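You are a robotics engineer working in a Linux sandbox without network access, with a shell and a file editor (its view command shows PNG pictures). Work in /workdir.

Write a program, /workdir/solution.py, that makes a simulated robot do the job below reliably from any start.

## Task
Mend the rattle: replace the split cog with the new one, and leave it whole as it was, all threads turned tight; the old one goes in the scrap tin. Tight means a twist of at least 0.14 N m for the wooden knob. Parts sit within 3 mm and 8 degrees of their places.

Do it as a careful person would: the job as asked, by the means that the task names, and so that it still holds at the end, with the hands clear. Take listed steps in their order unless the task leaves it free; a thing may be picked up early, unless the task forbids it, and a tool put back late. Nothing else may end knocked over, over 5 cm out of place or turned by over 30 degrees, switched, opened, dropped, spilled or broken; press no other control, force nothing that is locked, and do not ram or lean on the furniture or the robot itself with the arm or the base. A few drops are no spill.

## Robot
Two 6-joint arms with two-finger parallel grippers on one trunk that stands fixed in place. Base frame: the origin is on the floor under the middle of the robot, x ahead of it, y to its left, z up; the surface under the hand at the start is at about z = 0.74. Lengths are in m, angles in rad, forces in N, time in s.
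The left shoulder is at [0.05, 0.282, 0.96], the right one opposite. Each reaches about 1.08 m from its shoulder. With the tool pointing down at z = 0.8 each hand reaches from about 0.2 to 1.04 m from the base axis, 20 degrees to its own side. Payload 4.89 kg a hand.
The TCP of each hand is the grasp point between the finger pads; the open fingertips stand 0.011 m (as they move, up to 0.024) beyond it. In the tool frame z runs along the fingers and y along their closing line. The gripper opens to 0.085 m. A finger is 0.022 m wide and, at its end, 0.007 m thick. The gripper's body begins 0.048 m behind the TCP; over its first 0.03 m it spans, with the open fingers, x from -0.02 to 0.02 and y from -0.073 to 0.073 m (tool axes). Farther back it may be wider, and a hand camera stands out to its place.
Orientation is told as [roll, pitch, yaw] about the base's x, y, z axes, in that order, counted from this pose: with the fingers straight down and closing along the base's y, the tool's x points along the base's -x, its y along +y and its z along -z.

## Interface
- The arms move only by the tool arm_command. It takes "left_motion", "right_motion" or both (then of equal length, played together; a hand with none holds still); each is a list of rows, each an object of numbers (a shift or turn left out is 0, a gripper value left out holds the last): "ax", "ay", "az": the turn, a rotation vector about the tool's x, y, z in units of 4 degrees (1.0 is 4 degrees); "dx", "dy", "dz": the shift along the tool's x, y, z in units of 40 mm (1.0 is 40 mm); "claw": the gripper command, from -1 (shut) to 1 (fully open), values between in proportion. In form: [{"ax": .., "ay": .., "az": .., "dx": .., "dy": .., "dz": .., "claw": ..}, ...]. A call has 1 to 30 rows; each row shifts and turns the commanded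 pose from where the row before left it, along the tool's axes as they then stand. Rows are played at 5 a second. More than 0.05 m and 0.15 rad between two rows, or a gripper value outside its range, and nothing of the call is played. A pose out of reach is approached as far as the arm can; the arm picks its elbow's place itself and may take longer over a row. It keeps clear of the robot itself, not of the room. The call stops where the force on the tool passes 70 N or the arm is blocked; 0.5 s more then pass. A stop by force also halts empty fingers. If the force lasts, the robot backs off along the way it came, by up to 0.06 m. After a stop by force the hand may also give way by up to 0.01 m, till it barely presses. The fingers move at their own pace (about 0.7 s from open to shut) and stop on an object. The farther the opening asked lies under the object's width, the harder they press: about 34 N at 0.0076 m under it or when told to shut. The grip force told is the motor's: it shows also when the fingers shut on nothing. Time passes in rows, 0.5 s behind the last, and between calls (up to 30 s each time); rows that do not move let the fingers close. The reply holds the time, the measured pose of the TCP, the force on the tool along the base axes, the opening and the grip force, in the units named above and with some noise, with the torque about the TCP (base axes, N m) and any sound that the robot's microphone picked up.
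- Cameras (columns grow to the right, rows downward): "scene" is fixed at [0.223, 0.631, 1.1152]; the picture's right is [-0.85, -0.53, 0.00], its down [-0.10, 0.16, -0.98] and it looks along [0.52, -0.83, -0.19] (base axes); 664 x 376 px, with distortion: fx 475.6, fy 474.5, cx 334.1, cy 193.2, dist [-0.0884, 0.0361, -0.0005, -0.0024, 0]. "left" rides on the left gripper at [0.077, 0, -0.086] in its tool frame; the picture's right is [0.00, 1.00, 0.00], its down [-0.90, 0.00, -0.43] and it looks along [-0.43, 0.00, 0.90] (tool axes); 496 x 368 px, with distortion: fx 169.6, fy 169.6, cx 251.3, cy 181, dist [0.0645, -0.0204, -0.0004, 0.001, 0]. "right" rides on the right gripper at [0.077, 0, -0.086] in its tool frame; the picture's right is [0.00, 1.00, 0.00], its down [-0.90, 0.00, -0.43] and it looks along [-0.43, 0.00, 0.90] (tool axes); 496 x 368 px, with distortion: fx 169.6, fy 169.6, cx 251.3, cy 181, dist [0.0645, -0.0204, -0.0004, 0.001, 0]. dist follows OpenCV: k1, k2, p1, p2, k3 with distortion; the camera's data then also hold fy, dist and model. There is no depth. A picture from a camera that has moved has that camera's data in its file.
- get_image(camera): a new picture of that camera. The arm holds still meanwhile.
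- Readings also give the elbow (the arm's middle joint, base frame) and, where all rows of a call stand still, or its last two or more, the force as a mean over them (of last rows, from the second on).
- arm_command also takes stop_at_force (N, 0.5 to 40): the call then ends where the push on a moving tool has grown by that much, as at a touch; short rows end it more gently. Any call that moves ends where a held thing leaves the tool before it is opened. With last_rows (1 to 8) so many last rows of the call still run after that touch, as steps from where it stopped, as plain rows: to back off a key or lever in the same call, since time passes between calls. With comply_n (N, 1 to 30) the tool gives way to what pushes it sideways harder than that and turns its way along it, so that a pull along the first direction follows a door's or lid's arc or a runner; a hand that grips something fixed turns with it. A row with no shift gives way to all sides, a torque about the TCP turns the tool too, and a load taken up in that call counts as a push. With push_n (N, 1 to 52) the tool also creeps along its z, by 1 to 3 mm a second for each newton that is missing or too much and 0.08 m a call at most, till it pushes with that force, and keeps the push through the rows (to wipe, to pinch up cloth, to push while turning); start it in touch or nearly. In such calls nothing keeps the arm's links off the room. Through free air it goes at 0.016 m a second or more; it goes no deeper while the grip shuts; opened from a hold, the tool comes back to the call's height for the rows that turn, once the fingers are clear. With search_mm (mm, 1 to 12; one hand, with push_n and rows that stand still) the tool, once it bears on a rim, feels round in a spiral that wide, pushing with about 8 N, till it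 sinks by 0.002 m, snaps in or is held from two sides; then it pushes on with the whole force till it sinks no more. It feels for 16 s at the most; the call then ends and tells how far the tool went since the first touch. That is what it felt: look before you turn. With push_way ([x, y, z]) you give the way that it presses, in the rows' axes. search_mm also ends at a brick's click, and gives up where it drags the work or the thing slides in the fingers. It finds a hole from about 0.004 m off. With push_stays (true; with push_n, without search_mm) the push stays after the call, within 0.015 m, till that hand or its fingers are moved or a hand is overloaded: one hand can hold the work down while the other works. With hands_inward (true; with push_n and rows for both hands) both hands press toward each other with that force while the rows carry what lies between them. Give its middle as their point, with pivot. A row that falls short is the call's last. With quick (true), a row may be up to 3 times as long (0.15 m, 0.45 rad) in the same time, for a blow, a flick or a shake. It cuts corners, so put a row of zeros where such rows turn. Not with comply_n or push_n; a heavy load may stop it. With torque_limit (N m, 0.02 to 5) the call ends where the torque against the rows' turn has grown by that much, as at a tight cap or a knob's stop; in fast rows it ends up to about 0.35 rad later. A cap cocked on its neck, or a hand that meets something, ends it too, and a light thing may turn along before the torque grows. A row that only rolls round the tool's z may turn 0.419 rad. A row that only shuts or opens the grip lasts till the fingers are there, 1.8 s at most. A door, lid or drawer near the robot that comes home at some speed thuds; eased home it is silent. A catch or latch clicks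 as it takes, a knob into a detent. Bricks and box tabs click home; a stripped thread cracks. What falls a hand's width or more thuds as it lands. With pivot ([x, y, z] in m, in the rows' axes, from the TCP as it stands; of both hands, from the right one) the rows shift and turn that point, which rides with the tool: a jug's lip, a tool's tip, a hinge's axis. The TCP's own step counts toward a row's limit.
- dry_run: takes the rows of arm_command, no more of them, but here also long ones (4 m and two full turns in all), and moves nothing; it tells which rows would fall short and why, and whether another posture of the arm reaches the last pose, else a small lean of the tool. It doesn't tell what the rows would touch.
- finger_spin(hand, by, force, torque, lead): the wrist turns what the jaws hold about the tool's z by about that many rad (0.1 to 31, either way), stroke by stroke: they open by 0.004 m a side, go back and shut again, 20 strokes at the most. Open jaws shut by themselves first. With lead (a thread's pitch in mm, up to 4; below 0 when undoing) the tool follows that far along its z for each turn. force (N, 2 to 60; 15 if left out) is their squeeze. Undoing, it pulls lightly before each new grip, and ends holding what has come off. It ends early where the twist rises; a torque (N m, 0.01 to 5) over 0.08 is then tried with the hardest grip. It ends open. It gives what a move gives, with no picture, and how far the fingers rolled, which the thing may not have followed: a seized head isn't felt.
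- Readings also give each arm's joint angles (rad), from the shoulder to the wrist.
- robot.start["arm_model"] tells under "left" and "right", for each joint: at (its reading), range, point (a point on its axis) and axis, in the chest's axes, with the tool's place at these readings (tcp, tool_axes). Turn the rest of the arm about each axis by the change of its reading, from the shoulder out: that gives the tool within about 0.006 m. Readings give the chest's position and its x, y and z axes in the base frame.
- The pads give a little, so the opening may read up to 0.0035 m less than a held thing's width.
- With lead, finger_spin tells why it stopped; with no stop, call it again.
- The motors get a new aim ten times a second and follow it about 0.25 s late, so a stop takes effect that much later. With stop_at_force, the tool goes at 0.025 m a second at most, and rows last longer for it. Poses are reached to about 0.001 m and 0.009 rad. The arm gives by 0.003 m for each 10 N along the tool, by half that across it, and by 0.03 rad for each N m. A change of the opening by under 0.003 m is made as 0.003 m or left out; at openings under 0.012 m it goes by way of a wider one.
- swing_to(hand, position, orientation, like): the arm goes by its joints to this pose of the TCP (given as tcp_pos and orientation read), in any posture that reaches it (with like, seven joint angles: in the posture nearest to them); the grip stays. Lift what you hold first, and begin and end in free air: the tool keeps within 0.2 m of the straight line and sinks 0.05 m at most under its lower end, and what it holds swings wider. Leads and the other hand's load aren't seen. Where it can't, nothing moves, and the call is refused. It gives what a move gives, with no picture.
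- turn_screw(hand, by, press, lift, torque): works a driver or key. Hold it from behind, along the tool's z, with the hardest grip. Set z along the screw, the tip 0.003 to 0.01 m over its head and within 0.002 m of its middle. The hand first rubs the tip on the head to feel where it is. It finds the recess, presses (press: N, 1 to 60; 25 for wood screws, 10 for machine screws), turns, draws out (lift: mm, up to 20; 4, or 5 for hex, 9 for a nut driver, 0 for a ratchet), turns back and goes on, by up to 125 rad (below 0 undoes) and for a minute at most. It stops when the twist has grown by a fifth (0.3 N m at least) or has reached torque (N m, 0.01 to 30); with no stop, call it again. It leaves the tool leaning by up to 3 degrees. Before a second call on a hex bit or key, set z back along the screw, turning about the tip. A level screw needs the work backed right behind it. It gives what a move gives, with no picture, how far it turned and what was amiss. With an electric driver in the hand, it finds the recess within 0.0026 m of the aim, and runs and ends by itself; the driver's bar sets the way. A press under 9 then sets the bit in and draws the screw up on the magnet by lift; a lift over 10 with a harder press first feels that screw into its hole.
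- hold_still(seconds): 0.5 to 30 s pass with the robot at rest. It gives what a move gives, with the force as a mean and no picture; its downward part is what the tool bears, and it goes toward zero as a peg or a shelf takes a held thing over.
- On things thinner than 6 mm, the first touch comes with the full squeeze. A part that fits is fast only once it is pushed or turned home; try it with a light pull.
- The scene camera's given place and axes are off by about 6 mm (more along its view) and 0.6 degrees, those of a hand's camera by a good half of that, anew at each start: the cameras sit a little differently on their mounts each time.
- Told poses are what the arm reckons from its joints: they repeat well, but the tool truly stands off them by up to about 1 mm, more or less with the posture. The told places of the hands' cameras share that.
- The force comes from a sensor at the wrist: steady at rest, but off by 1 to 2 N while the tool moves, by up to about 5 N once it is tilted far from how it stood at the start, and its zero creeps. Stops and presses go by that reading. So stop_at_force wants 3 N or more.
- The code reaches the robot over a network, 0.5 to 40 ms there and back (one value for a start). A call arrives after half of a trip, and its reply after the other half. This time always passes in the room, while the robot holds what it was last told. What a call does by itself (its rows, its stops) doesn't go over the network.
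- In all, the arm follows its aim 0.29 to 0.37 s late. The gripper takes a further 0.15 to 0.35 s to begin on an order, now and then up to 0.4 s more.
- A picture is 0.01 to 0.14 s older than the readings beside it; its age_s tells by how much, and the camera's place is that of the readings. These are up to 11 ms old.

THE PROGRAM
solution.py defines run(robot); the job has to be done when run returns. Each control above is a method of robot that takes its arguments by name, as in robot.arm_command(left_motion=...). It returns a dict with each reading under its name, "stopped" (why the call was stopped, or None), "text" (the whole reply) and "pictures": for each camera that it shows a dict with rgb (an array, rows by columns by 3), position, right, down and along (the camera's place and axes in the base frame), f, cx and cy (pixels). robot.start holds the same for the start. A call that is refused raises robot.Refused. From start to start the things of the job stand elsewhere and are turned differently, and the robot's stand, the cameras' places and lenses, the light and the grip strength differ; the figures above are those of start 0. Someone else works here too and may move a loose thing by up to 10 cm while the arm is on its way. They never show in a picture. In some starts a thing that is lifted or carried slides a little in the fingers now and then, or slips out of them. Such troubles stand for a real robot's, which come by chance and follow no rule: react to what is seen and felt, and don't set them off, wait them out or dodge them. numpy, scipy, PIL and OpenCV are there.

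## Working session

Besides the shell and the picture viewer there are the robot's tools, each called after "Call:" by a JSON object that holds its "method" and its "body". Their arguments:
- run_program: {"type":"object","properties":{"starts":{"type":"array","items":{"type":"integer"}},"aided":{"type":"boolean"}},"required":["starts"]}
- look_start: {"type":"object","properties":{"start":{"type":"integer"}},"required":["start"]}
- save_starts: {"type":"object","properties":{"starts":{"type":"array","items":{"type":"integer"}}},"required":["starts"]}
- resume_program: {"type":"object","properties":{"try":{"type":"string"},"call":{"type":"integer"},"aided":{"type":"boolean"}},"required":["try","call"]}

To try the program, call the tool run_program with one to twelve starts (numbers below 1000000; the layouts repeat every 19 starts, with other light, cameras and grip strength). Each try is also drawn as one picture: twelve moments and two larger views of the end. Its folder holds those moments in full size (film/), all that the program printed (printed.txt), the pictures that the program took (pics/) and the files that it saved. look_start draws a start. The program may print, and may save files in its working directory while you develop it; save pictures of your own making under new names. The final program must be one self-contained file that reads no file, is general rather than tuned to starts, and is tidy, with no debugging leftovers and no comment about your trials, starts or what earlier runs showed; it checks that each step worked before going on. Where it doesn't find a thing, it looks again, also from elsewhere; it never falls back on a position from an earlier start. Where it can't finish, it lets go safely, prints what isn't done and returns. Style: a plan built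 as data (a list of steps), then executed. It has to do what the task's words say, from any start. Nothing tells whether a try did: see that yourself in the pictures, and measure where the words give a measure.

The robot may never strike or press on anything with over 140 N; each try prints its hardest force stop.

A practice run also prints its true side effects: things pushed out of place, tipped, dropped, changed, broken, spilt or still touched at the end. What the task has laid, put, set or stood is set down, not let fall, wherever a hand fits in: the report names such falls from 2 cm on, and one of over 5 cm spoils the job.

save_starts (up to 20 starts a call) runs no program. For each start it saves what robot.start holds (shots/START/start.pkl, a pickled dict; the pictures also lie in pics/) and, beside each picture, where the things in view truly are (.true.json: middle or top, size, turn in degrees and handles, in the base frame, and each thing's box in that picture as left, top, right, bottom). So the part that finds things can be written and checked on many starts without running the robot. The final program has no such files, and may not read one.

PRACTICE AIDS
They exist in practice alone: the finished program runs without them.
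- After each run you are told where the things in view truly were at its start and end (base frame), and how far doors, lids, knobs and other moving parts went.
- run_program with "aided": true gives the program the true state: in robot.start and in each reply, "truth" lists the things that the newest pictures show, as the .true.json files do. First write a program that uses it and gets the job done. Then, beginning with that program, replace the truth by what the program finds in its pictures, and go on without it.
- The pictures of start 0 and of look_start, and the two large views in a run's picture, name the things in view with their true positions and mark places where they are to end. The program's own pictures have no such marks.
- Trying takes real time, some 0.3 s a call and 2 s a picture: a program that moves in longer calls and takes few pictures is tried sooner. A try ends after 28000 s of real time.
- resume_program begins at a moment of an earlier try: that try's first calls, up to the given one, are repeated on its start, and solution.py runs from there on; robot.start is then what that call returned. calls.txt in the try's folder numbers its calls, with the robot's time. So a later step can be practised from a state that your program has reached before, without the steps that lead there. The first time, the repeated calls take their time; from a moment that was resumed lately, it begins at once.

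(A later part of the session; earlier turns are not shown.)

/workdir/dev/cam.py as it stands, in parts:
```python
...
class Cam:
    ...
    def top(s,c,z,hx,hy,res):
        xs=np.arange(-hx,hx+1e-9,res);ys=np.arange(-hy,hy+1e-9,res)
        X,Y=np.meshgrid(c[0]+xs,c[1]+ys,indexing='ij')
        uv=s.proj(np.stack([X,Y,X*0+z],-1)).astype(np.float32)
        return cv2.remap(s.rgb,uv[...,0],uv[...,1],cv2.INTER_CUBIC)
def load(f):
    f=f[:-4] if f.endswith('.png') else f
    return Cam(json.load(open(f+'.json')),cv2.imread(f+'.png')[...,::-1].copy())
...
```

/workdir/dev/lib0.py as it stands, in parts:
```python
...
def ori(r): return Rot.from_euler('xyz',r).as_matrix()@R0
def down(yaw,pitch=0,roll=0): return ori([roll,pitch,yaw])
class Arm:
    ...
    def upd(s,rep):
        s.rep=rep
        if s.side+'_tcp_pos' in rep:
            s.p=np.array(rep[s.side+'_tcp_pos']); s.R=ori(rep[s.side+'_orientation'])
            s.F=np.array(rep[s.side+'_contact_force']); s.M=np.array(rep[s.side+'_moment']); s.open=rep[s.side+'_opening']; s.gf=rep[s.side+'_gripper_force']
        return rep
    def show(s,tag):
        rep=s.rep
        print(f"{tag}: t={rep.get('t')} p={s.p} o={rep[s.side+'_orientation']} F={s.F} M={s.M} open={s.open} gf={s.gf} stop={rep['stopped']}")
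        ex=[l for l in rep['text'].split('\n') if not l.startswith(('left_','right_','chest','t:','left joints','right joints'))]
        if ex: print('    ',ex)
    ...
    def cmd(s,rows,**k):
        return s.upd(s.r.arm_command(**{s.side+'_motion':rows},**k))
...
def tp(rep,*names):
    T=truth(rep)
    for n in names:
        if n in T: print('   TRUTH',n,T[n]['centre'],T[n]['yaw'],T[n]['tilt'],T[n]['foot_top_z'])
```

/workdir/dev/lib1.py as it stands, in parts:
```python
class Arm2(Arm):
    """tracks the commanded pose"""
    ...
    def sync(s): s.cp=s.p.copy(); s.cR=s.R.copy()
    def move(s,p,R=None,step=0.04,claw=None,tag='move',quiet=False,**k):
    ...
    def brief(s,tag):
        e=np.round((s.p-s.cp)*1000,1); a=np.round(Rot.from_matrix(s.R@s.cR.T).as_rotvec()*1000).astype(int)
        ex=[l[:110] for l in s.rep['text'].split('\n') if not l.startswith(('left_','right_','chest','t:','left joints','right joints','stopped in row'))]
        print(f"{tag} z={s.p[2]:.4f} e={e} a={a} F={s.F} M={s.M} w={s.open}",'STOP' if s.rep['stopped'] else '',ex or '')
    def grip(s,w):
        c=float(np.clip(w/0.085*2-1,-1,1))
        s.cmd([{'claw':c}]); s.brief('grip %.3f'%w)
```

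Call:
{"method": "run_program", "body": {"starts": [1]}}

```text
start 1: the program ran to its end; ended at 82 s after 60 calls; force stops 0; side effects: none; picture: runs/006_start1/film.png
truly, at the start (base frame, m): rattle frame middle [0.65, 0.089, 0.864], turned -90.0 degrees; rattle tongue middle [0.65, 0.068, 0.863], turned -90.0 degrees; cog middle [0.512, 0.034, 0.753], turned 63.0 degrees; top cheek middle [0.65, 0.089, 0.884], turned -90.0 degrees; brass collar middle [0.65, 0.145, 0.893], turned -90.0 degrees; wooden knob middle [0.65, 0.145, 0.914], turned -90.0 degrees; split cog middle [0.65, 0.145, 0.864], turned -90.0 degrees; scrap tin top [0.63, -0.24, 0.744], turned -90.0 degrees; scrap tin middle [0.63, -0.24, 0.754], turned -90.0 degrees; rattle handle middle [0.65, 0.145, 0.831], turned -90.0 degrees
truly, at the end (base frame, m): rattle frame middle [0.65, 0.089, 0.864], turned -90.0 degrees; rattle tongue middle [0.65, 0.068, 0.863], turned -90.0 degrees; cog middle [0.512, 0.034, 0.753], turned 63.0 degrees; top cheek middle [0.65, 0.089, 0.884], turned -90.0 degrees; brass collar middle [0.65, 0.145, 0.893], turned -90.0 degrees; wooden knob middle [0.65, 0.145, 0.914], turned -90.0 degrees; split cog middle [0.65, 0.145, 0.864], turned -90.0 degrees; scrap tin top [0.63, -0.24, 0.744], turned -90.0 degrees; rattle handle middle [0.65, 0.145, 0.831], turned -90.0 degrees; leaflet middle [0.909, 0.108, 0.873], turned -81.0 degrees
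0.5786 0.2927 0.9484] z=0.9487 e=[0.4 0.1 0.3] a=[ 0 -4  0] F=[0.3 0.1 0.2] M=[-0.04  0.05  0.01] w=0.0853  
move [0.5791 0.3333 0.934 ] z=0.9341 e=[0.3 0.3 0.1] a=[ 1 -2 -1] F=[ 0.   0.  -0.4] M=[ 0.   -0.01  0.  ] w=0.0853  
  still z=0.9341 e=[ 0.2 -0.2  0.1] a=[ 1 -2 -3] F=[ 0.2  0.1 -0.4] M=[-0.01  0.02 -0.01] w=0.0853  
    corr [ 0.2 -0.2  0.1] [ 1. -2. -3.]
    corr [ 0.3 -0.   0.2] [-5.  4.  6.]
move [0.5791 0.3333 0.914 ] z=0.9141 e=[0.5 0.1 0.1] a=[ 1 -2 -3] F=[0.1 0.4 0. ] M=[-0.04  0.01  0.  ] w=0.0853  
move [0.55 0.33 0.8 ] z=0.8006 e=[ 0.9 -0.3  0.6] a=[2 4 0] F=[ 0.6 -0.1  0.2] M=[0.04 0.12 0.  ] w=0.0853  
grip 0.085 z=0.8005 e=[ 0.7 -0.4  0.5] a=[ 2  4 -2] F=[0.2 0.2 0.2] M=[-0.01  0.06 -0.01] w=0.0853  
move [0.55  0.33  0.745] z=0.7503 e=[ 0.7 -0.3  0. ] a=[ 0  4 -2] F=[0.3 0.3 0.7] M=[-0.02  0.03  0.03] w=0.0853 STOP 
grip 0.075 z=0.7699 e=[ 0.5 -0.4 -0.4] a=[ 2  2 -2] F=[ 0.   0.6 -0.3] M=[-0.07  0.   -0.01] w=0.0752  
move [0.55  0.33  0.745] z=0.7540 e=[ 1.1 -0.2  0. ] a=[ 0  2 -2] F=[0.1 0.4 0.8] M=[-0.04  0.01  0.02] w=0.0752 STOP 
grip 0.065 z=0.7740 e=[ 0.9 -0.3  0. ] a=[ 2  2 -2] F=[ 0.1  0.6 -0.5] M=[-0.08  0.03 -0.01] w=0.0652  
move [0.55  0.33  0.745] z=0.7569 e=[ 1.  -0.2  0. ] a=[ 2  2 -2] F=[0.1 0.3 0.5] M=[-0.04  0.01  0.01] w=0.0652 STOP 
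grip 0.055 z=0.7768 e=[ 0.7 -0.3 -0.1] a=[ 2  2 -2] F=[ 0.2  0.5 -0.6] M=[-0.06  0.05 -0.03] w=0.0552  
move [0.55  0.33  0.745] z=0.7595 e=[ 0.7 -0.2  0. ] a=[ 2  2 -2] F=[0.1 0.3 0.6] M=[0.   0.01 0.02] w=0.0552 STOP 
grip 0.045 z=0.7791 e=[ 0.5 -0.4 -0.4] a=[ 2  2 -2] F=[ 0.1  0.2 -0.1] M=[-0.01  0.03 -0.02] w=0.0452  
move [0.55  0.33  0.745] z=0.7612 e=[ 0.9 -0.3  0. ] a=[ 2  2 -2] F=[0.2 0.4 0.7] M=[-0.04  0.02  0.  ] w=0.0452 STOP 
grip 0.035 z=0.7812 e=[ 0.9 -0.4  0. ] a=[ 2  0 -2] F=[ 0.2  0.1 -0.7] M=[ 0.01  0.04 -0.01] w=0.0352  
move [0.55  0.33  0.745] z=0.7626 e=[ 0.5 -0.4  0. ] a=[ 2  2 -2] F=[0.7 0.2 0.1] M=[-0.02  0.08  0.  ] w=0.0352 STOP 
grip 0.025 z=0.7821 e=[ 0.5 -0.4 -0.5] a=[ 2  0 -2] F=[ 0.4  0.5 -0.4] M=[-0.06  0.08 -0.02] w=0.0252  
move [0.55  0.33  0.745] z=0.7635 e=[ 0.6 -0.2  0. ] a=[ 2  0 -2] F=[0.5 0.3 0.5] M=[-0.03  0.02  0.01] w=0.0252 STOP 
grip 0.000 z=0.7829 e=[ 0.3 -0.4 -0.6] a=[ 2  0 -2] F=[ 0.2  0.5 -0.3] M=[-0.07  0.04  0.  ] w=0.0  
move [0.55  0.33  0.745] z=0.7633 e=[ 0.7 -0.4  0. ] a=[ 2  0 -2] F=[0.2 0.6 0.5] M=[-0.08  0.03  0.  ] w=0.0 STOP 
{'stopped': None, 'text': 'every row is in reach', 'every row is in reach': '', 'pictures': {}}
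```

```bash
cd /workdir; head -n 26 runs/006_start1/printed.txt | cut -c1-100
```

```text
move [ 0.35 -0.5   1.08] z=1.0795 e=[-0.8  0.9 -0.5] a=[ 4 -2  0] F=[ 0.  -0.4 -0.5] M=[0.06 0.01 0.
move [0.561  0.3116 0.9133] z=0.9132 e=[-0.4 -0.3 -0.1] a=[3 4 3] F=[0.2 0.2 0. ] M=[-0.01  0.04  0.
  still z=0.9134 e=[-0.3 -0.2  0.1] a=[2 2 4] F=[ 0.3  0.2 -0.2] M=[0.   0.06 0.02] w=0.0853  
    corr [ 0.5  0.3 -0.1] [-4. -3. -6.]
    corr [-0.4 -0.5  0.2] [2. 2. 4.]
move [0.561  0.3116 0.8933] z=0.8931 e=[ 0.1 -0.3 -0.2] a=[2 2 3] F=[0.1 0.4 0.2] M=[-0.06  0.02  0.
move [0.5751 0.363  0.9585] z=0.9578 e=[ 0.5 -0.2 -0.7] a=[ 3 -3 -1] F=[ 0.3  0.1 -0.4] M=[ 0.01  0.
  still z=0.9576 e=[ 0.5 -0.1 -0.9] a=[ 2 -2 -3] F=[ 0.1  0.1 -0.3] M=[-0.01  0.01 -0.01] w=0.0853  
    corr [-0.2  0.5  0.1] [-3.  4.  4.]
    corr [ 0.6 -0.4  0.1] [ 3. -4.  4.]
move [0.5751 0.363  0.9385] z=0.9378 e=[ 0.1 -0.5 -0.7] a=[ 3 -4  4] F=[0.4 0.6 0.1] M=[-0.07  0.05 
move [0.5535 0.3648 0.9753] z=0.9755 e=[0.2 0.3 0.2] a=[-4 -3  0] F=[ 0.2 -0.1 -0.1] M=[ 0.01  0.02 
  still z=0.9753 e=[0.2 0.3 0. ] a=[-3 -3  1] F=[0.3 0.1 0. ] M=[-0.02  0.04 -0.01] w=0.0853  
    corr [0.3 0.2 0. ] [4. 3. 1.]
    corr [-0.4 -0.4  0.4] [-2. -2. -6.]
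move [0.5535 0.3648 0.9553] z=0.9554 e=[0.3 0.1 0.1] a=[ 0 -2 -6] F=[0.2 0.2 0.1] M=[-0.02  0.04  0.
move [0.5786 0.2927 0.9684] z=0.9685 e=[ 0.8 -0.3  0.1] a=[ 3 -4  2] F=[ 0.3  0.2 -0.3] M=[-0.03  0.
  still z=0.9685 e=[0.7 0.  0.1] a=[ 1 -5  0] F=[ 0.1  0.4 -0.3] M=[-0.06  0.01 -0.01] w=0.0853  
    corr [-0.1 -0.4  0.1] [-5.  2. -0.]
    corr [-0.9  0.2  0. ] [ 1.  8. -1.]
move [0.5786 0.2927 0.9484] z=0.9487 e=[0.4 0.1 0.3] a=[ 0 -4  0] F=[0.3 0.1 0.2] M=[-0.04  0.05  0.
move [0.5791 0.3333 0.934 ] z=0.9341 e=[0.3 0.3 0.1] a=[ 1 -2 -1] F=[ 0.   0.  -0.4] M=[ 0.   -0.01 
  still z=0.9341 e=[ 0.2 -0.2  0.1] a=[ 1 -2 -3] F=[ 0.2  0.1 -0.4] M=[-0.01  0.02 -0.01] w=0.0853  
    corr [ 0.2 -0.2  0.1] [ 1. -2. -3.]
    corr [ 0.3 -0.   0.2] [-5.  4.  6.]
move [0.5791 0.3333 0.914 ] z=0.9141 e=[0.5 0.1 0.1] a=[ 1 -2 -3] F=[0.1 0.4 0. ] M=[-0.04  0.01  0.
```

```bash
cd /workdir; cat dev/lib0.py dev/lib1.py > solution.py; cat >> solution.py <<'E'
H=np.pi/2
def run(robot):
    R=Arm2(robot,'right'); L=Arm2(robot,'left')
    R.move([0.35,-0.50,1.08],down(0),quiet=True)
    S=np.array([0.65,0.145])
    def at(xy,z): return [xy[0],xy[1],z]
    def go(xy,z,yaw,w=None):
        L.move(at(L.cp,0.97),quiet=True); L.move(at(xy,0.97),down(yaw),quiet=True,claw=None if w is None else w/0.0425-1); L.move(at(xy,z),quiet=True)
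    def put(xy,yaw,w,zend=0.745):
        go(xy,0.775,yaw); L.move(at(xy,zend),step=0.002,stop_at_force=3); L.grip(w)
    def look(*n): tp(robot.get_image(camera='left'),*n)
    go(S,0.923,0,0.05)
    for i in range(4):
        L.upd(robot.finger_spin(hand='left',by=-31.0,force=30,lead=-1.25)); L.sync(); L.brief('spin')
        if L.rep['stopped']: break
    L.move(at(S,0.95),step=0.005);look('wooden knob')
    K=(0.55,0.30);C=(0.62,0.30);T=(0.55,0.42)
    put(K,0,0.05);
    go(S,0.92,-H,0.04); L.move(at(S,0.90),step=0.002,stop_at_force=3); L.move(L.cp+[0,0,0.002]); L.grip(0); L.move(at(S,0.95),step=0.005); look('brass collar')
    put(C,0,0.04)
    M=(0.65,0.089)
    go(M,0.899,-H,0.062); L.grip(0); L.move(at(M,0.95),step=0.005); look('top cheek')
    put(T,0,0.062)
    go(S,0.876,-H,0.064); L.grip(0); L.move(at(S,0.95),step=0.005); look('split cog')
    go((0.63,-0.24),0.79,-H); L.move([0.63,-0.24,0.75],step=0.002,stop_at_force=3); L.grip(0.062);look('split cog')
    N=(0.512,0.034)
    go(N,0.765,np.radians(63-90),0.064); L.grip(0); look('cog')
    go(S,0.955,-H); look('cog')
    print('SEATING')
    L.move(at(S,0.87),step=0.003,stop_at_force=5); look('cog','rattle frame','rattle handle')
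    L.grip(0.064)
    go(T,0.762,0,0.062); L.grip(0); look('top cheek')
    go(M,0.945,-H); look('top cheek','rattle frame')
    L.move(at(M,0.89),step=0.003,stop_at_force=5); look('top cheek','rattle frame')
    L.grip(0.062)
    go(C,0.7635,0,0.04); L.grip(0); look('brass collar')
    go(S,0.945,-H); look('brass collar')
    L.move(at(S,0.90),step=0.003,stop_at_force=5); look('brass collar')
    L.grip(0.04)
    go(K,0.7635,0,0.045); L.grip(0); look('wooden knob')
    go(S,0.945,0); look('wooden knob')
    L.move(at(S,0.92),step=0.002,stop_at_force=4); look('wooden knob')
    for i in range(4):
        L.upd(robot.finger_spin(hand='left',by=31.0,force=30,lead=1.25,torque=0.2)); L.sync(); L.show('spin');look('wooden knob')
        if L.rep['stopped']: break
    go(S,0.98,0,0.085); look('wooden knob')
E
```

```text
(no output)
```

Call:
{"method": "run_program", "body": {"starts": [1], "aided": true}}

```text
start 1: the program ran to its end; ended at 550 s after 108 calls; force stops 0; side effects: none; picture: runs/007_start1/film.png
truly, at the start (base frame, m): rattle frame middle [0.65, 0.089, 0.864], turned -90.0 degrees; rattle tongue middle [0.65, 0.068, 0.863], turned -90.0 degrees; cog middle [0.512, 0.034, 0.753], turned 63.0 degrees; top cheek middle [0.65, 0.089, 0.884], turned -90.0 degrees; brass collar middle [0.65, 0.145, 0.893], turned -90.0 degrees; wooden knob middle [0.65, 0.145, 0.914], turned -90.0 degrees; split cog middle [0.65, 0.145, 0.864], turned -90.0 degrees; scrap tin top [0.63, -0.24, 0.744], turned -90.0 degrees; scrap tin middle [0.63, -0.24, 0.754], turned -90.0 degrees; rattle handle middle [0.65, 0.145, 0.831], turned -90.0 degrees
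truly, at the end (base frame, m): rattle frame middle [0.65, 0.089, 0.864], turned -89.0 degrees; rattle tongue middle [0.651, 0.068, 0.863], turned -89.0 degrees; cog middle [0.65, 0.145, 0.864], turned 0.0 degrees; top cheek middle [0.651, 0.089, 0.884], turned -89.0 degrees; brass collar middle [0.65, 0.144, 0.893], turned -89.0 degrees; wooden knob middle [0.65, 0.145, 0.914], turned -87.0 degrees; split cog middle [0.631, -0.241, 0.757], turned -90.0 degrees; scrap tin top [0.63, -0.24, 0.744], turned -90.0 degrees; rattle handle middle [0.65, 0.145, 0.831], turned -88.0 degrees; leaflet middle [0.909, 0.108, 0.873], turned -81.0 degrees
] M=[-0.04  0.01  0.02] w=0.0643  
grip 0.000 z=0.7612 e=[-0.8 -0.5 -0.8] a=[-2  5  0] F=[ 0.3  0.2 -0.1] M=[-0.04  0.01  0.03] w=0.048  
   TRUTH top cheek [0.55, 0.419, 0.746] 0.0 0 [0.74, 0.751]
   TRUTH top cheek [0.651, 0.089, 0.93] -90.0 0 [0.924, 0.935]
   TRUTH rattle frame [0.65, 0.089, 0.864] -90.0 0 [0.84, 0.888]
move [0.65  0.089 0.89 ] z=0.8993 e=[0.9 0.  0. ] a=[0 2 5] F=[-0.5  0.3  1. ] M=[-0.1   0.02 -0.01] w=0.048 STOP 
   TRUTH top cheek [0.651, 0.088, 0.884] -90.0 1 [0.878, 0.89]
   TRUTH rattle frame [0.65, 0.089, 0.864] -90.0 0 [0.84, 0.888]
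grip 0.062 z=0.8993 e=[0.9 0.  0. ] a=[0 3 5] F=[ 0.2  0.3 -0.2] M=[-0.06  0.    0.  ] w=0.062  
grip 0.000 z=0.7631 e=[ 0.  -0.1 -0.4] a=[1 0 4] F=[ 0.   0.  -0.3] M=[-0.04  0.02  0.  ] w=0.0281  
   TRUTH brass collar [0.62, 0.299, 0.745] 0.0 0 [0.74, 0.75]
   TRUTH brass collar [0.65, 0.145, 0.927] -90.0 0 [0.922, 0.932]
move [0.65  0.145 0.9  ] z=0.9115 e=[ 0.2 -0.1  0. ] a=[0 0 4] F=[0.1 0.4 0.3] M=[-0.07  0.03 -0.01] w=0.0281 STOP 
   TRUTH brass collar [0.651, 0.145, 0.893] -90.0 0 [0.888, 0.898]
grip 0.040 z=0.9115 e=[ 0.1 -0.1  0. ] a=[ 0 -2  4] F=[-0.2  0.2 -0.6] M=[-0.05 -0.02  0.  ] w=0.04  
grip 0.000 z=0.7629 e=[-0.5 -0.9 -0.6] a=[2 2 3] F=[-0.2  0.3 -0.2] M=[-0.05 -0.01  0.01] w=0.0316  
   TRUTH wooden knob [0.551, 0.299, 0.754] -88.0 0 [0.74, 0.768]
   TRUTH wooden knob [0.651, 0.144, 0.936] -88.0 0 [0.922, 0.95]
move [0.65  0.145 0.92 ] z=0.9306 e=[-0.2  0.2  0. ] a=[5 2 4] F=[ 0.1  0.5 -0.1] M=[0.02 0.05 0.  ] w=0.0316 STOP 
   TRUTH wooden knob [0.65, 0.145, 0.922] -88.0 0 [0.908, 0.935]
spin: t=442.1 p=[0.65   0.1452 0.9272] o=[-0.016, 0.0, -2.785] F=[ 0.2  0.4 -0.7] M=[-0.03  0.05  0.01] open=0.0476 gf=0.1 stop=None
     ['fingers rolled: 18.5', 'strokes: 7']
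   TRUTH wooden knob [0.65, 0.145, 0.918] -66.0 0 [0.905, 0.932]
spin: t=509.3 p=[0.6505 0.1442 0.9259] o=[-0.009, 0.002, -2.786] F=[ 0.1  0.6 -0.8] M=[-0.05  0.02  0.  ] open=0.0476 gf=0.0 stop=None
     ['fingers rolled: 15.708', 'strokes: 6']
   TRUTH wooden knob [0.65, 0.145, 0.915] 116.0 0 [0.901, 0.929]
spin: t=546.5 p=[0.6507 0.144  0.9257] o=[0.012, 0.009, -0.169] F=[-0.1  0.1 -0.9] M=[ 0.   -0.01 -0.01] open=0.0472 gf=0.0 stop=the twist at the wrist rose to the torque asked for
     ['fingers rolled: 3.334', 'strokes: 4', 'stopped: the twist at the wrist rose to the torque asked for']
   TRUTH wooden knob [0.65, 0.145, 0.914] -87.0 0 [0.901, 0.928]
   TRUTH wooden knob [0.65, 0.145, 0.914] -87.0 0 [0.901, 0.928]
```

```bash
cd /workdir; cat runs/007_start1/printed.txt | cut -c1-220
```

```text
spin z=0.9268 e=[0. 0. 0.] a=[0 0 0] F=[ 0.2  0.4 -0.3] M=[-0.02  0.    0.02] w=0.0476  ['fingers rolled: -11.886', 'strokes: 6']
spin z=0.9294 e=[0. 0. 0.] a=[0 0 0] F=[ 0.   0.2 -0.4] M=[-0.02  0.02  0.  ] w=0.0476  ['fingers rolled: -12.566', 'strokes: 5']
spin z=0.9331 e=[0. 0. 0.] a=[0 0 0] F=[-0.1 -0.1 -0.2] M=[0.01 0.   0.  ] w=0.0476  ['fingers rolled: -12.566', 'strokes: 5']
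spin z=0.9382 e=[0. 0. 0.] a=[0 0 0] F=[-0.1  0.1 -0.3] M=[-0.01 -0.01 -0.02] w=0.032 STOP ['fingers rolled: -3.142', 'strokes: 2', 'stopped: it has come off its thread and is still held']
move [0.65  0.145 0.95 ] z=0.9502 e=[-0.6  0.3  0.2] a=[0 0 0] F=[-0.1 -0.1 -0.4] M=[ 0.02  0.   -0.01] w=0.032  
   TRUTH wooden knob [0.649, 0.145, 0.939] 52.0 1 [0.925, 0.953]
move [0.55  0.3   0.745] z=0.7652 e=[-0.3 -0.5  0. ] a=[4 0 5] F=[ 0.1 -0.2  0.9] M=[0.01 0.01 0.  ] w=0.032 STOP 
grip 0.050 z=0.7652 e=[-0.3 -0.5  0. ] a=[4 0 5] F=[0.1 0.  0.6] M=[-0.01  0.01  0.  ] w=0.0508  
move [0.65  0.145 0.9  ] z=0.9097 e=[-0.1  0.1  0. ] a=[0 0 3] F=[0.1 0.3 0.7] M=[-0.05  0.02 -0.01] w=0.0408 STOP 
move [0.65   0.145  0.9117] z=0.9119 e=[-0.3 -0.1  0.2] a=[ 0 -2  3] F=[-0.2 -0.1 -0.1] M=[ 0.01 -0.02 -0.01] w=0.0408  
grip 0.000 z=0.9120 e=[-0.3 -0.1  0.3] a=[0 0 3] F=[-0.1 -0.2  0. ] M=[ 0.05  0.   -0.01] w=0.0281  
move [0.65  0.145 0.95 ] z=0.9503 e=[-0.4 -0.3  0.3] a=[ 0 -2  3] F=[ 0.1  0.1 -1. ] M=[-0.01  0.   -0.03] w=0.0281  
   TRUTH brass collar [0.65, 0.145, 0.932] -90.0 1 [0.926, 0.937]
move [0.62  0.3   0.745] z=0.7640 e=[-0.3 -0.2  0. ] a=[0 2 5] F=[0.1 0.2 0. ] M=[-0.06  0.    0.  ] w=0.0281 STOP 
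grip 0.040 z=0.7640 e=[-0.3 -0.2  0. ] a=[-2  2  5] F=[-0.1  0.3 -0.2] M=[-0.06 -0.02  0.  ] w=0.04  
grip 0.000 z=0.8989 e=[-0.2  0.3 -0.1] a=[0 2 2] F=[ 0.1  0.2 -0.1] M=[-0.05  0.03 -0.01] w=0.048  
move [0.65  0.089 0.95 ] z=0.9499 e=[ 0.1 -0.2 -0.1] a=[0 0 2] F=[-0.1 -0.1 -1.2] M=[ 0.    0.   -0.02] w=0.048  
   TRUTH top cheek [0.65, 0.088, 0.935] -90.0 1 [0.928, 0.942]
move [0.55  0.42  0.745] z=0.7622 e=[-1.  -0.3  0. ] a=[3 0 1] F=[-0.1  0.5 -0.6] M=[-0.06  0.   -0.02] w=0.048 STOP 
grip 0.062 z=0.7623 e=[-0.9 -0.3  0.1] a=[3 0 1] F=[-0.2  0.3  0. ] M=[-0.04 -0.01 -0.02] w=0.062  
grip 0.000 z=0.8761 e=[ 0.  -0.1  0.1] a=[-3  2  4] F=[ 0.3  0.4 -0.1] M=[-0.05  0.03 -0.02] w=0.0496  
move [0.65  0.145 0.95 ] z=0.9492 e=[ 0.4  0.1 -0.8] a=[-3  0  4] F=[ 0.1  0.2 -0.9] M=[-0.02  0.04 -0.04] w=0.0496  
   TRUTH split cog [0.651, 0.145, 0.937] -90.0 0 [0.924, 0.951]
move [ 0.63 -0.24  0.75] z=0.7689 e=[ 0.9 -0.1  0. ] a=[-2  0  4] F=[0.  0.2 0.7] M=[-0.05  0.02 -0.01] w=0.0496 STOP 
grip 0.062 z=0.7689 e=[ 0.9 -0.1  0. ] a=[-2  0  4] F=[0.1 0.1 0. ] M=[-0.04  0.02 -0.01] w=0.0624  
   TRUTH split cog [0.631, -0.241, 0.757] -90.0 0 [0.744, 0.77]
grip 0.000 z=0.7650 e=[ 0.3 -0.6  0. ] a=[ 2 -1  2] F=[0.2 0.5 0. ] M=[-0.07  0.04  0.03] w=0.0496  
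   TRUTH cog [0.511, 0.033, 0.753] 63.0 0 [0.74, 0.766]
   TRUTH cog [0.651, 0.146, 0.943] 0.0 0 [0.93, 0.956]
SEATING
move [0.65  0.145 0.87 ] z=0.8757 e=[ 0.  -0.5  0. ] a=[-2  4  4] F=[ 0.2 -0.3  0.9] M=[-0.03  0.03  0.03] w=0.0496 STOP 
   TRUTH cog [0.65, 0.146, 0.864] 0.0 0 [0.851, 0.877]
   TRUTH rattle frame [0.65, 0.089, 0.864] -90.0 0 [0.84, 0.888]
   TRUTH rattle handle [0.65, 0.145, 0.831] -89.0 0 [0.75, 0.913]
grip 0.064 z=0.8757 e=[ 0.  -0.5  0. ] a=[-2  4  4] F=[ 0.   0.2 -0.2] M=[-0.04  0.01  0.02] w=0.0643  
grip 0.000 z=0.7612 e=[-0.8 -0.5 -0.8] a=[-2  5  0] F=[ 0.3  0.2 -0.1] M=[-0.04  0.01  0.03] w=0.048  
   TRUTH top cheek [0.55, 0.419, 0.746] 0.0 0 [0.74, 0.751]
   TRUTH top cheek [0.651, 0.089, 0.93] -90.0 0 [0.924, 0.935]
   TRUTH rattle frame [0.65, 0.089, 0.864] -90.0 0 [0.84, 0.888]
move [0.65  0.089 0.89 ] z=0.8993 e=[0.9 0.  0. ] a=[0 2 5] F=[-0.5  0.3  1. ] M=[-0.1   0.02 -0.01] w=0.048 STOP 
   TRUTH top cheek [0.651, 0.088, 0.884] -90.0 1 [0.878, 0.89]
   TRUTH rattle frame [0.65, 0.089, 0.864] -90.0 0 [0.84, 0.888]
grip 0.062 z=0.8993 e=[0.9 0.  0. ] a=[0 3 5] F=[ 0.2  0.3 -0.2] M=[-0.06  0.    0.  ] w=0.062  
grip 0.000 z=0.7631 e=[ 0.  -0.1 -0.4] a=[1 0 4] F=[ 0.   0.  -0.3] M=[-0.04  0.02  0.  ] w=0.0281  
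   TRUTH brass collar [0.62, 0.299, 0.745] 0.0 0 [0.74, 0.75]
   TRUTH brass collar [0.65, 0.145, 0.927] -90.0 0 [0.922, 0.932]
move [0.65  0.145 0.9  ] z=0.9115 e=[ 0.2 -0.1  0. ] a=[0 0 4] F=[0.1 0.4 0.3] M=[-0.07  0.03 -0.01] w=0.0281 STOP 
   TRUTH brass collar [0.651, 0.145, 0.893] -90.0 0 [0.888, 0.898]
grip 0.040 z=0.9115 e=[ 0.1 -0.1  0. ] a=[ 0 -2  4] F=[-0.2  0.2 -0.6] M=[-0.05 -0.02  0.  ] w=0.04  
grip 0.000 z=0.7629 e=[-0.5 -0.9 -0.6] a=[2 2 3] F=[-0.2  0.3 -0.2] M=[-0.05 -0.01  0.01] w=0.0316  
   TRUTH wooden knob [0.551, 0.299, 0.754] -88.0 0 [0.74, 0.768]
   TRUTH wooden knob [0.651, 0.144, 0.936] -88.0 0 [0.922, 0.95]
move [0.65  0.145 0.92 ] z=0.9306 e=[-0.2  0.2  0. ] a=[5 2 4] F=[ 0.1  0.5 -0.1] M=[0.02 0.05 0.  ] w=0.0316 STOP 
   TRUTH wooden knob [0.65, 0.145, 0.922] -88.0 0 [0.908, 0.935]
spin: t=442.1 p=[0.65   0.1452 0.9272] o=[-0.016, 0.0, -2.785] F=[ 0.2  0.4 -0.7] M=[-0.03  0.05  0.01] open=0.0476 gf=0.1 stop=None
     ['fingers rolled: 18.5', 'strokes: 7']
   TRUTH wooden knob [0.65, 0.145, 0.918] -66.0 0 [0.905, 0.932]
spin: t=509.3 p=[0.6505 0.1442 0.9259] o=[-0.009, 0.002, -2.786] F=[ 0.1  0.6 -0.8] M=[-0.05  0.02  0.  ] open=0.0476 gf=0.0 stop=None
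     ['fingers rolled: 15.708', 'strokes: 6']
   TRUTH wooden knob [0.65, 0.145, 0.915] 116.0 0 [0.901, 0.929]
spin: t=546.5 p=[0.6507 0.144  0.9257] o=[0.012, 0.009, -0.169] F=[-0.1  0.1 -0.9] M=[ 0.   -0.01 -0.01] open=0.0472 gf=0.0 stop=the twist at the wrist rose to the torque asked for
     ['fingers rolled: 3.334', 'strokes: 4', 'stopped: the twist at the wrist rose to the torque asked for']
   TRUTH wooden knob [0.65, 0.145, 0.914] -87.0 0 [0.901, 0.928]
   TRUTH wooden knob [0.65, 0.145, 0.914] -87.0 0 [0.901, 0.928]
```

```bash
cd /workdir; cat dev/lib0.py dev/lib1.py > solution.py; cat >> solution.py <<'E'
def run(robot):
    L=Arm2(robot,'left')
    S=np.array([0.65,0.145])
    def at(xy,z): return [xy[0],xy[1],z]
    def look(*n): tp(robot.get_image(camera='left'),*n)
    L.move(at(S,0.98),down(0),claw=0.1,quiet=True)
    L.move(at(S,0.924),quiet=True); L.grip(0)
    def sweep(sg,n,d=0.5,lim=1):
        out=[]
        for i in range(n):
            rep=L.cmd([{'az':sg*d},{},{}]); out.append((round(np.degrees(rep['left_orientation'][2]),1),float(L.M[2])))
            if 'heard' in rep['text']: print(rep['text'][-100:]); break
            if abs(L.M[2])>lim: break
        print([(float(a),b) for a,b in out]); look('wooden knob','rattle handle')
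    sweep(-1,14,0.4)
    sweep(1,50,0.4)
E
```

```text
(no output)
```

Call:
{"method": "resume_program", "body": {"try": "runs/007_start1", "call": 108, "aided": true}}

```text
start 1: the program ran to its end; ended at 636 s after 69 calls; force stops 0; side effects: rattle knob is still touched; picture: runs/008_start1/film.png
truly, at the start (base frame, m): rattle frame middle [0.65, 0.089, 0.864], turned -90.0 degrees; rattle tongue middle [0.65, 0.068, 0.863], turned -90.0 degrees; cog middle [0.512, 0.034, 0.753], turned 63.0 degrees; top cheek middle [0.65, 0.089, 0.884], turned -90.0 degrees; brass collar middle [0.65, 0.145, 0.893], turned -90.0 degrees; wooden knob middle [0.65, 0.145, 0.914], turned -90.0 degrees; split cog middle [0.65, 0.145, 0.864], turned -90.0 degrees; scrap tin top [0.63, -0.24, 0.744], turned -90.0 degrees; scrap tin middle [0.63, -0.24, 0.754], turned -90.0 degrees; rattle handle middle [0.65, 0.145, 0.831], turned -90.0 degrees
truly, at the end (base frame, m): rattle frame middle [0.651, 0.089, 0.864], turned -90.0 degrees; rattle tongue middle [0.651, 0.068, 0.863], turned -90.0 degrees; cog middle [0.65, 0.145, 0.864], turned -1.0 degrees; top cheek middle [0.651, 0.089, 0.884], turned -89.0 degrees; brass collar middle [0.65, 0.145, 0.893], turned -89.0 degrees; wooden knob middle [0.65, 0.145, 0.914], turned -92.0 degrees; split cog middle [0.631, -0.241, 0.757], turned -90.0 degrees; scrap tin top [0.63, -0.24, 0.744], turned -90.0 degrees; rattle handle middle [0.65, 0.145, 0.831], turned -92.0 degrees; leaflet middle [0.909, 0.108, 0.873], turned -81.0 degrees; scrap tin middle [0.63, -0.24, 0.754], turned -90.0 degrees
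grip 0.000 z=0.9239 e=[ 0.9  0.  -0.1] a=[-2  2 -1] F=[-0.3  0.6 -0.4] M=[-0.05 -0.04 -0.02] w=0.0316  
[(0.9, -0.25), (2.6, -0.24), (4.2, -0.23), (5.7, -0.27), (7.4, -0.23), (9.1, -0.22), (10.7, -0.2), (12.5, -0.2), (13.9, -0.17), (15.7, -0.17), (17.1, -0.14), (18.9, -0.13), (20.5, -0.12), (22.0, -0.09)]
   TRUTH wooden knob [0.65, 0.144, 0.914] -65.0 0 [0.901, 0.928]
   TRUTH rattle handle [0.65, 0.145, 0.832] -88.0 0 [0.75, 0.913]
[(20.8, 0.0), (19.4, 0.02), (17.6, 0.06), (16.2, 0.09), (14.6, 0.12), (13.0, 0.12), (11.4, 0.15), (9.7, 0.17), (8.2, 0.18), (6.4, 0.19), (5.3, 0.2), (3.5, 0.22), (1.9, 0.24), (0.2, 0.2), (-1.6, 0.16), (-2.8, 0.16), (-4.5, 0.22), (-6.1, 0.23), (-7.7, 0.24), (-9.5, 0.22), (-10.9, 0.25), (-12.5, 0.25), (-14.0, 0.31), (-15.4, 0.34), (-17.1, 0.4), (-18.5, 0.36), (-20.5, 0.32), (-21.9, 0.31), (-23.4, 0.29), (-25.2, 0.27), (-26.7, 0.23), (-28.4, 0.23), (-30.0, 0.29), (-31.6, 0.28), (-33.1, 0.32), (-34.7, 0.35), (-36.2, 0.38), (-37.8, 0.39), (-39.4, 0.43), (-41.1, 0.39), (-42.8, 0.34), (-44.3, 0.34), (-45.9, 0.3), (-47.6, 0.29), (-49.2, 0.25), (-50.8, 0.24), (-52.4, 0.2), (-54.2, 0.2), (-55.9, 0.22), (-57.5, 0.25)]
   TRUTH wooden knob [0.65, 0.145, 0.914] -92.0 0 [0.901, 0.928]
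   TRUTH rattle handle [0.65, 0.145, 0.831] -92.0 0 [0.75, 0.913]
```

Call:
{"method": "resume_program", "body": {"try": "runs/007_start1", "call": 3, "aided": true}}

```text
start 1: the program ran to its end; ended at 91 s after 69 calls; force stops 0; side effects: rattle knob is still touched; picture: runs/009_start1/film.png
truly, at the start (base frame, m): rattle frame middle [0.65, 0.089, 0.864], turned -90.0 degrees; rattle tongue middle [0.65, 0.068, 0.863], turned -90.0 degrees; cog middle [0.512, 0.034, 0.753], turned 63.0 degrees; top cheek middle [0.65, 0.089, 0.884], turned -90.0 degrees; brass collar middle [0.65, 0.145, 0.893], turned -90.0 degrees; wooden knob middle [0.65, 0.145, 0.914], turned -90.0 degrees; split cog middle [0.65, 0.145, 0.864], turned -90.0 degrees; scrap tin top [0.63, -0.24, 0.744], turned -90.0 degrees; scrap tin middle [0.63, -0.24, 0.754], turned -90.0 degrees; rattle handle middle [0.65, 0.145, 0.831], turned -90.0 degrees
truly, at the end (base frame, m): rattle frame middle [0.65, 0.089, 0.864], turned -90.0 degrees; rattle tongue middle [0.65, 0.068, 0.863], turned -90.0 degrees; cog middle [0.512, 0.034, 0.753], turned 63.0 degrees; top cheek middle [0.65, 0.089, 0.884], turned -90.0 degrees; brass collar middle [0.65, 0.145, 0.893], turned -90.0 degrees; wooden knob middle [0.65, 0.145, 0.914], turned -92.0 degrees; split cog middle [0.65, 0.145, 0.864], turned -90.0 degrees; scrap tin top [0.63, -0.24, 0.744], turned -90.0 degrees; rattle handle middle [0.65, 0.145, 0.831], turned -92.0 degrees; leaflet middle [0.909, 0.108, 0.873], turned -81.0 degrees; scrap tin middle [0.63, -0.24, 0.754], turned -90.0 degrees
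grip 0.000 z=0.9240 e=[0. 0. 0.] a=[-5 -4  0] F=[0.3 0.2 0.2] M=[0.   0.03 0.01] w=0.032  
[(1.6, -0.03), (2.7, -0.23), (4.3, -0.25), (5.9, -0.24), (7.5, -0.26), (9.2, -0.24), (10.9, -0.22), (12.6, -0.18), (14.3, -0.18), (15.7, -0.19), (17.5, -0.14), (18.8, -0.14), (20.6, -0.12), (22.3, -0.09)]
   TRUTH wooden knob [0.65, 0.145, 0.914] -68.0 0 [0.901, 0.928]
   TRUTH rattle handle [0.65, 0.145, 0.831] -88.0 0 [0.75, 0.913]
[(20.7, 0.01), (19.2, 0.01), (17.9, 0.11), (16.4, 0.14), (14.6, 0.14), (13.2, 0.15), (11.6, 0.16), (9.8, 0.17), (8.7, 0.19), (6.9, 0.21), (5.3, 0.23), (3.7, 0.25), (2.1, 0.26), (0.5, 0.26), (-1.1, 0.24), (-2.6, 0.3), (-4.2, 0.26), (-5.9, 0.22), (-7.5, 0.19), (-9.2, 0.17), (-11.0, 0.2), (-12.1, 0.22), (-13.7, 0.28), (-15.4, 0.32), (-16.7, 0.38), (-18.6, 0.44), (-19.9, 0.39), (-21.8, 0.34), (-23.3, 0.3), (-24.9, 0.28), (-26.7, 0.26), (-28.3, 0.26), (-29.8, 0.29), (-31.4, 0.25), (-32.9, 0.31), (-34.4, 0.35), (-36.2, 0.38), (-37.5, 0.39), (-39.4, 0.42), (-40.7, 0.44), (-42.6, 0.36), (-44.0, 0.35), (-45.8, 0.32), (-47.4, 0.3), (-48.9, 0.28), (-50.6, 0.25), (-52.2, 0.23), (-53.9, 0.2), (-55.6, 0.21), (-57.3, 0.22)]
   TRUTH wooden knob [0.65, 0.145, 0.914] -92.0 0 [0.901, 0.928]
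   TRUTH rattle handle [0.65, 0.145, 0.831] -92.0 0 [0.75, 0.913]
```

```bash
cd /workdir; python3 - <<'E'
import sys;sys.path.insert(0,'dev')
from cam import *
ims=[]
for s in range(19):
    l=load(f'shots/{s}/pics/000_left').top([0.65,0.1],0.74,0.4,0.6,0.003)
    r=load(f'shots/{s}/pics/000_right').top([0.65,0.1],0.74,0.4,0.6,0.003)
    l[:,:160]=r[:,:160]
    l=np.ascontiguousarray(l[::-1,::-1]); cv2.putText(l,str(s),(3,14),0,0.5,(255,255,0),1); ims.append(l)
ims.append(ims[0]*0)
cv2.imwrite('dev/a.png',np.vstack([np.hstack(ims[i*4:i*4+4]) for i in range(5)])[...,::-1])
E
```

```text
(no output)
```

View /workdir/dev/a.png

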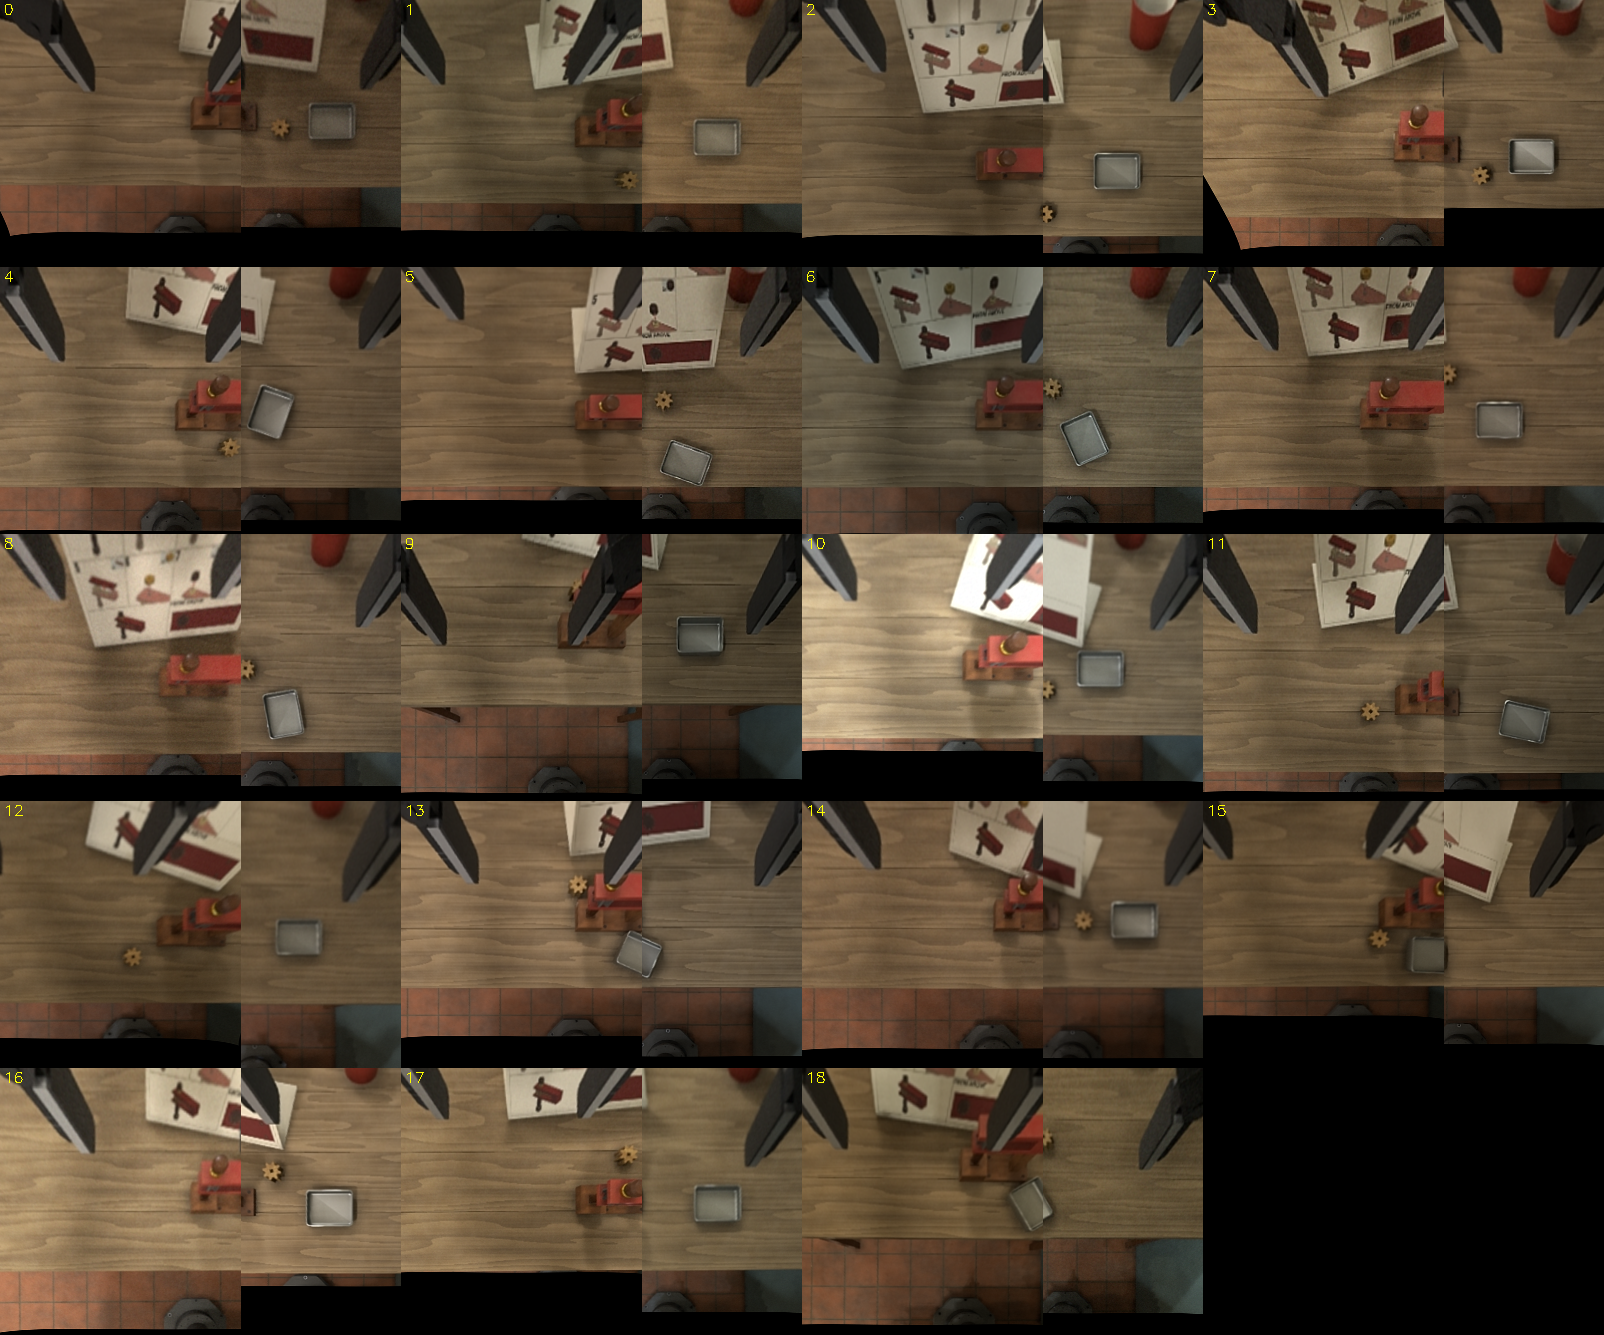

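```bash
cd /workdir; python3 - <<'E'
import sys;sys.path.insert(0,'dev')
from lib0 import *
np.set_printoptions(precision=4,suppress=True,linewidth=200)
for s in range(0,19,2):
    d=pickle.load(open(f'shots/{s}/start.pkl','rb'))
    for h in ('left','right'):
        c=d['pictures'][h];R=ori(d[h+'_orientation'])
        print(s,h,R.T@(c['position']-d[h+'_tcp_pos']),R.T@c['along'],R.T@c['right'],c['f'],c['fy'],c['cx'],c['cy'],c['dist'][:2],c['rgb'].shape)
E
```

```text
0 left [ 0.0759  0.     -0.0861] [-0.4315 -0.0005  0.9021] [-0.0004  1.      0.0004] 169.6 169.6 251.3 181.0 [ 0.0645 -0.0204] (368, 496, 3)
0 right [ 0.0773  0.0009 -0.0862] [-0.4317 -0.0002  0.902 ] [0.0001 1.     0.0003] 169.6 169.6 251.3 181.0 [ 0.0645 -0.0204] (368, 496, 3)
2 left [ 0.0773  0.0009 -0.086 ] [-0.431  -0.0002  0.9024] [-0.001   1.     -0.0002] 169.6 169.6 251.3 181.0 [ 0.0645 -0.0204] (368, 496, 3)
2 right [ 0.0777 -0.0003 -0.0864] [-0.4314 -0.0002  0.9022] [-0.0007  1.     -0.0001] 169.6 169.6 251.3 181.0 [ 0.0645 -0.0204] (368, 496, 3)
4 left [ 0.0761  0.0002 -0.0858] [-0.431  -0.0003  0.9024] [-0.0018  1.     -0.0005] 169.6 169.6 251.3 181.0 [ 0.0645 -0.0204] (368, 496, 3)
4 right [ 0.0772  0.0004 -0.0863] [-0.4298  0.      0.9029] [-0.0013  1.     -0.0006] 169.6 169.6 251.3 181.0 [ 0.0645 -0.0204] (368, 496, 3)
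6 left [ 0.0764  0.     -0.0859] [-0.4321 -0.0002  0.9018] [0.0006 1.     0.0004] 169.6 169.6 251.3 181.0 [ 0.0645 -0.0204] (368, 496, 3)
6 right [ 0.0768  0.0007 -0.0863] [-0.4312 -0.001   0.9023] [0.0001 1.     0.0011] 169.6 169.6 251.3 181.0 [ 0.0645 -0.0204] (368, 496, 3)
8 left [ 0.0773 -0.0007 -0.0857] [-0.4301  0.0007  0.9027] [ 0.      1.     -0.0008] 169.6 169.6 251.3 181.0 [ 0.0645 -0.0204] (368, 496, 3)
8 right [ 0.0763 -0.0007 -0.0864] [-0.4302  0.0012  0.9027] [ 0.      1.     -0.0013] 169.6 169.6 251.3 181.0 [ 0.0645 -0.0204] (368, 496, 3)
10 left [ 0.0772 -0.0007 -0.0861] [-0.4298 -0.0003  0.903 ] [-0.0007  1.      0.    ] 169.6 169.6 251.3 181.0 [ 0.0645 -0.0204] (368, 496, 3)
10 right [ 0.0758 -0.0006 -0.0861] [-0.4298  0.0005  0.9029] [ 0.0005  1.     -0.0003] 169.6 169.6 251.3 181.0 [ 0.0645 -0.0204] (368, 496, 3)
12 left [ 0.0773  0.001  -0.0861] [-0.431  -0.0001  0.9024] [-0.0002  1.     -0.0001] 169.6 169.6 251.3 181.0 [ 0.0645 -0.0204] (368, 496, 3)
12 right [ 0.0775 -0.0004 -0.0864] [-0.4313  0.0005  0.9023] [-0.0004  1.     -0.0007] 169.6 169.6 251.3 181.0 [ 0.0645 -0.0204] (368, 496, 3)
14 left [ 0.0768 -0.0012 -0.0862] [-0.4311 -0.0006  0.9023] [-0.0002  1.      0.0005] 169.6 169.6 251.3 181.0 [ 0.0645 -0.0204] (368, 496, 3)
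14 right [ 0.076  -0.0001 -0.0865] [-0.4306 -0.0004  0.9025] [-0.0003  1.      0.0003] 169.6 169.6 251.3 181.0 [ 0.0645 -0.0204] (368, 496, 3)
16 left [ 0.076  -0.0007 -0.0855] [-0.4306  0.0002  0.9025] [-0.0011  1.     -0.0007] 169.6 169.6 251.3 181.0 [ 0.0645 -0.0204] (368, 496, 3)
16 right [ 0.0764  0.0005 -0.0864] [-0.429   0.0016  0.9034] [ 0.0003  1.     -0.0015] 169.6 169.6 251.3 181.0 [ 0.0645 -0.0204] (368, 496, 3)
18 left [ 0.0762  0.0009 -0.0861] [-0.4294  0.0022  0.9032] [ 0.0003  1.     -0.0023] 169.6 169.6 251.3 181.0 [ 0.0645 -0.0204] (368, 496, 3)
18 right [ 0.0778  0.0007 -0.0863] [-0.4286  0.0026  0.9035] [ 0.0001  1.     -0.0028] 169.6 169.6 251.3 181.0 [ 0.0645 -0.0204] (368, 496, 3)
```

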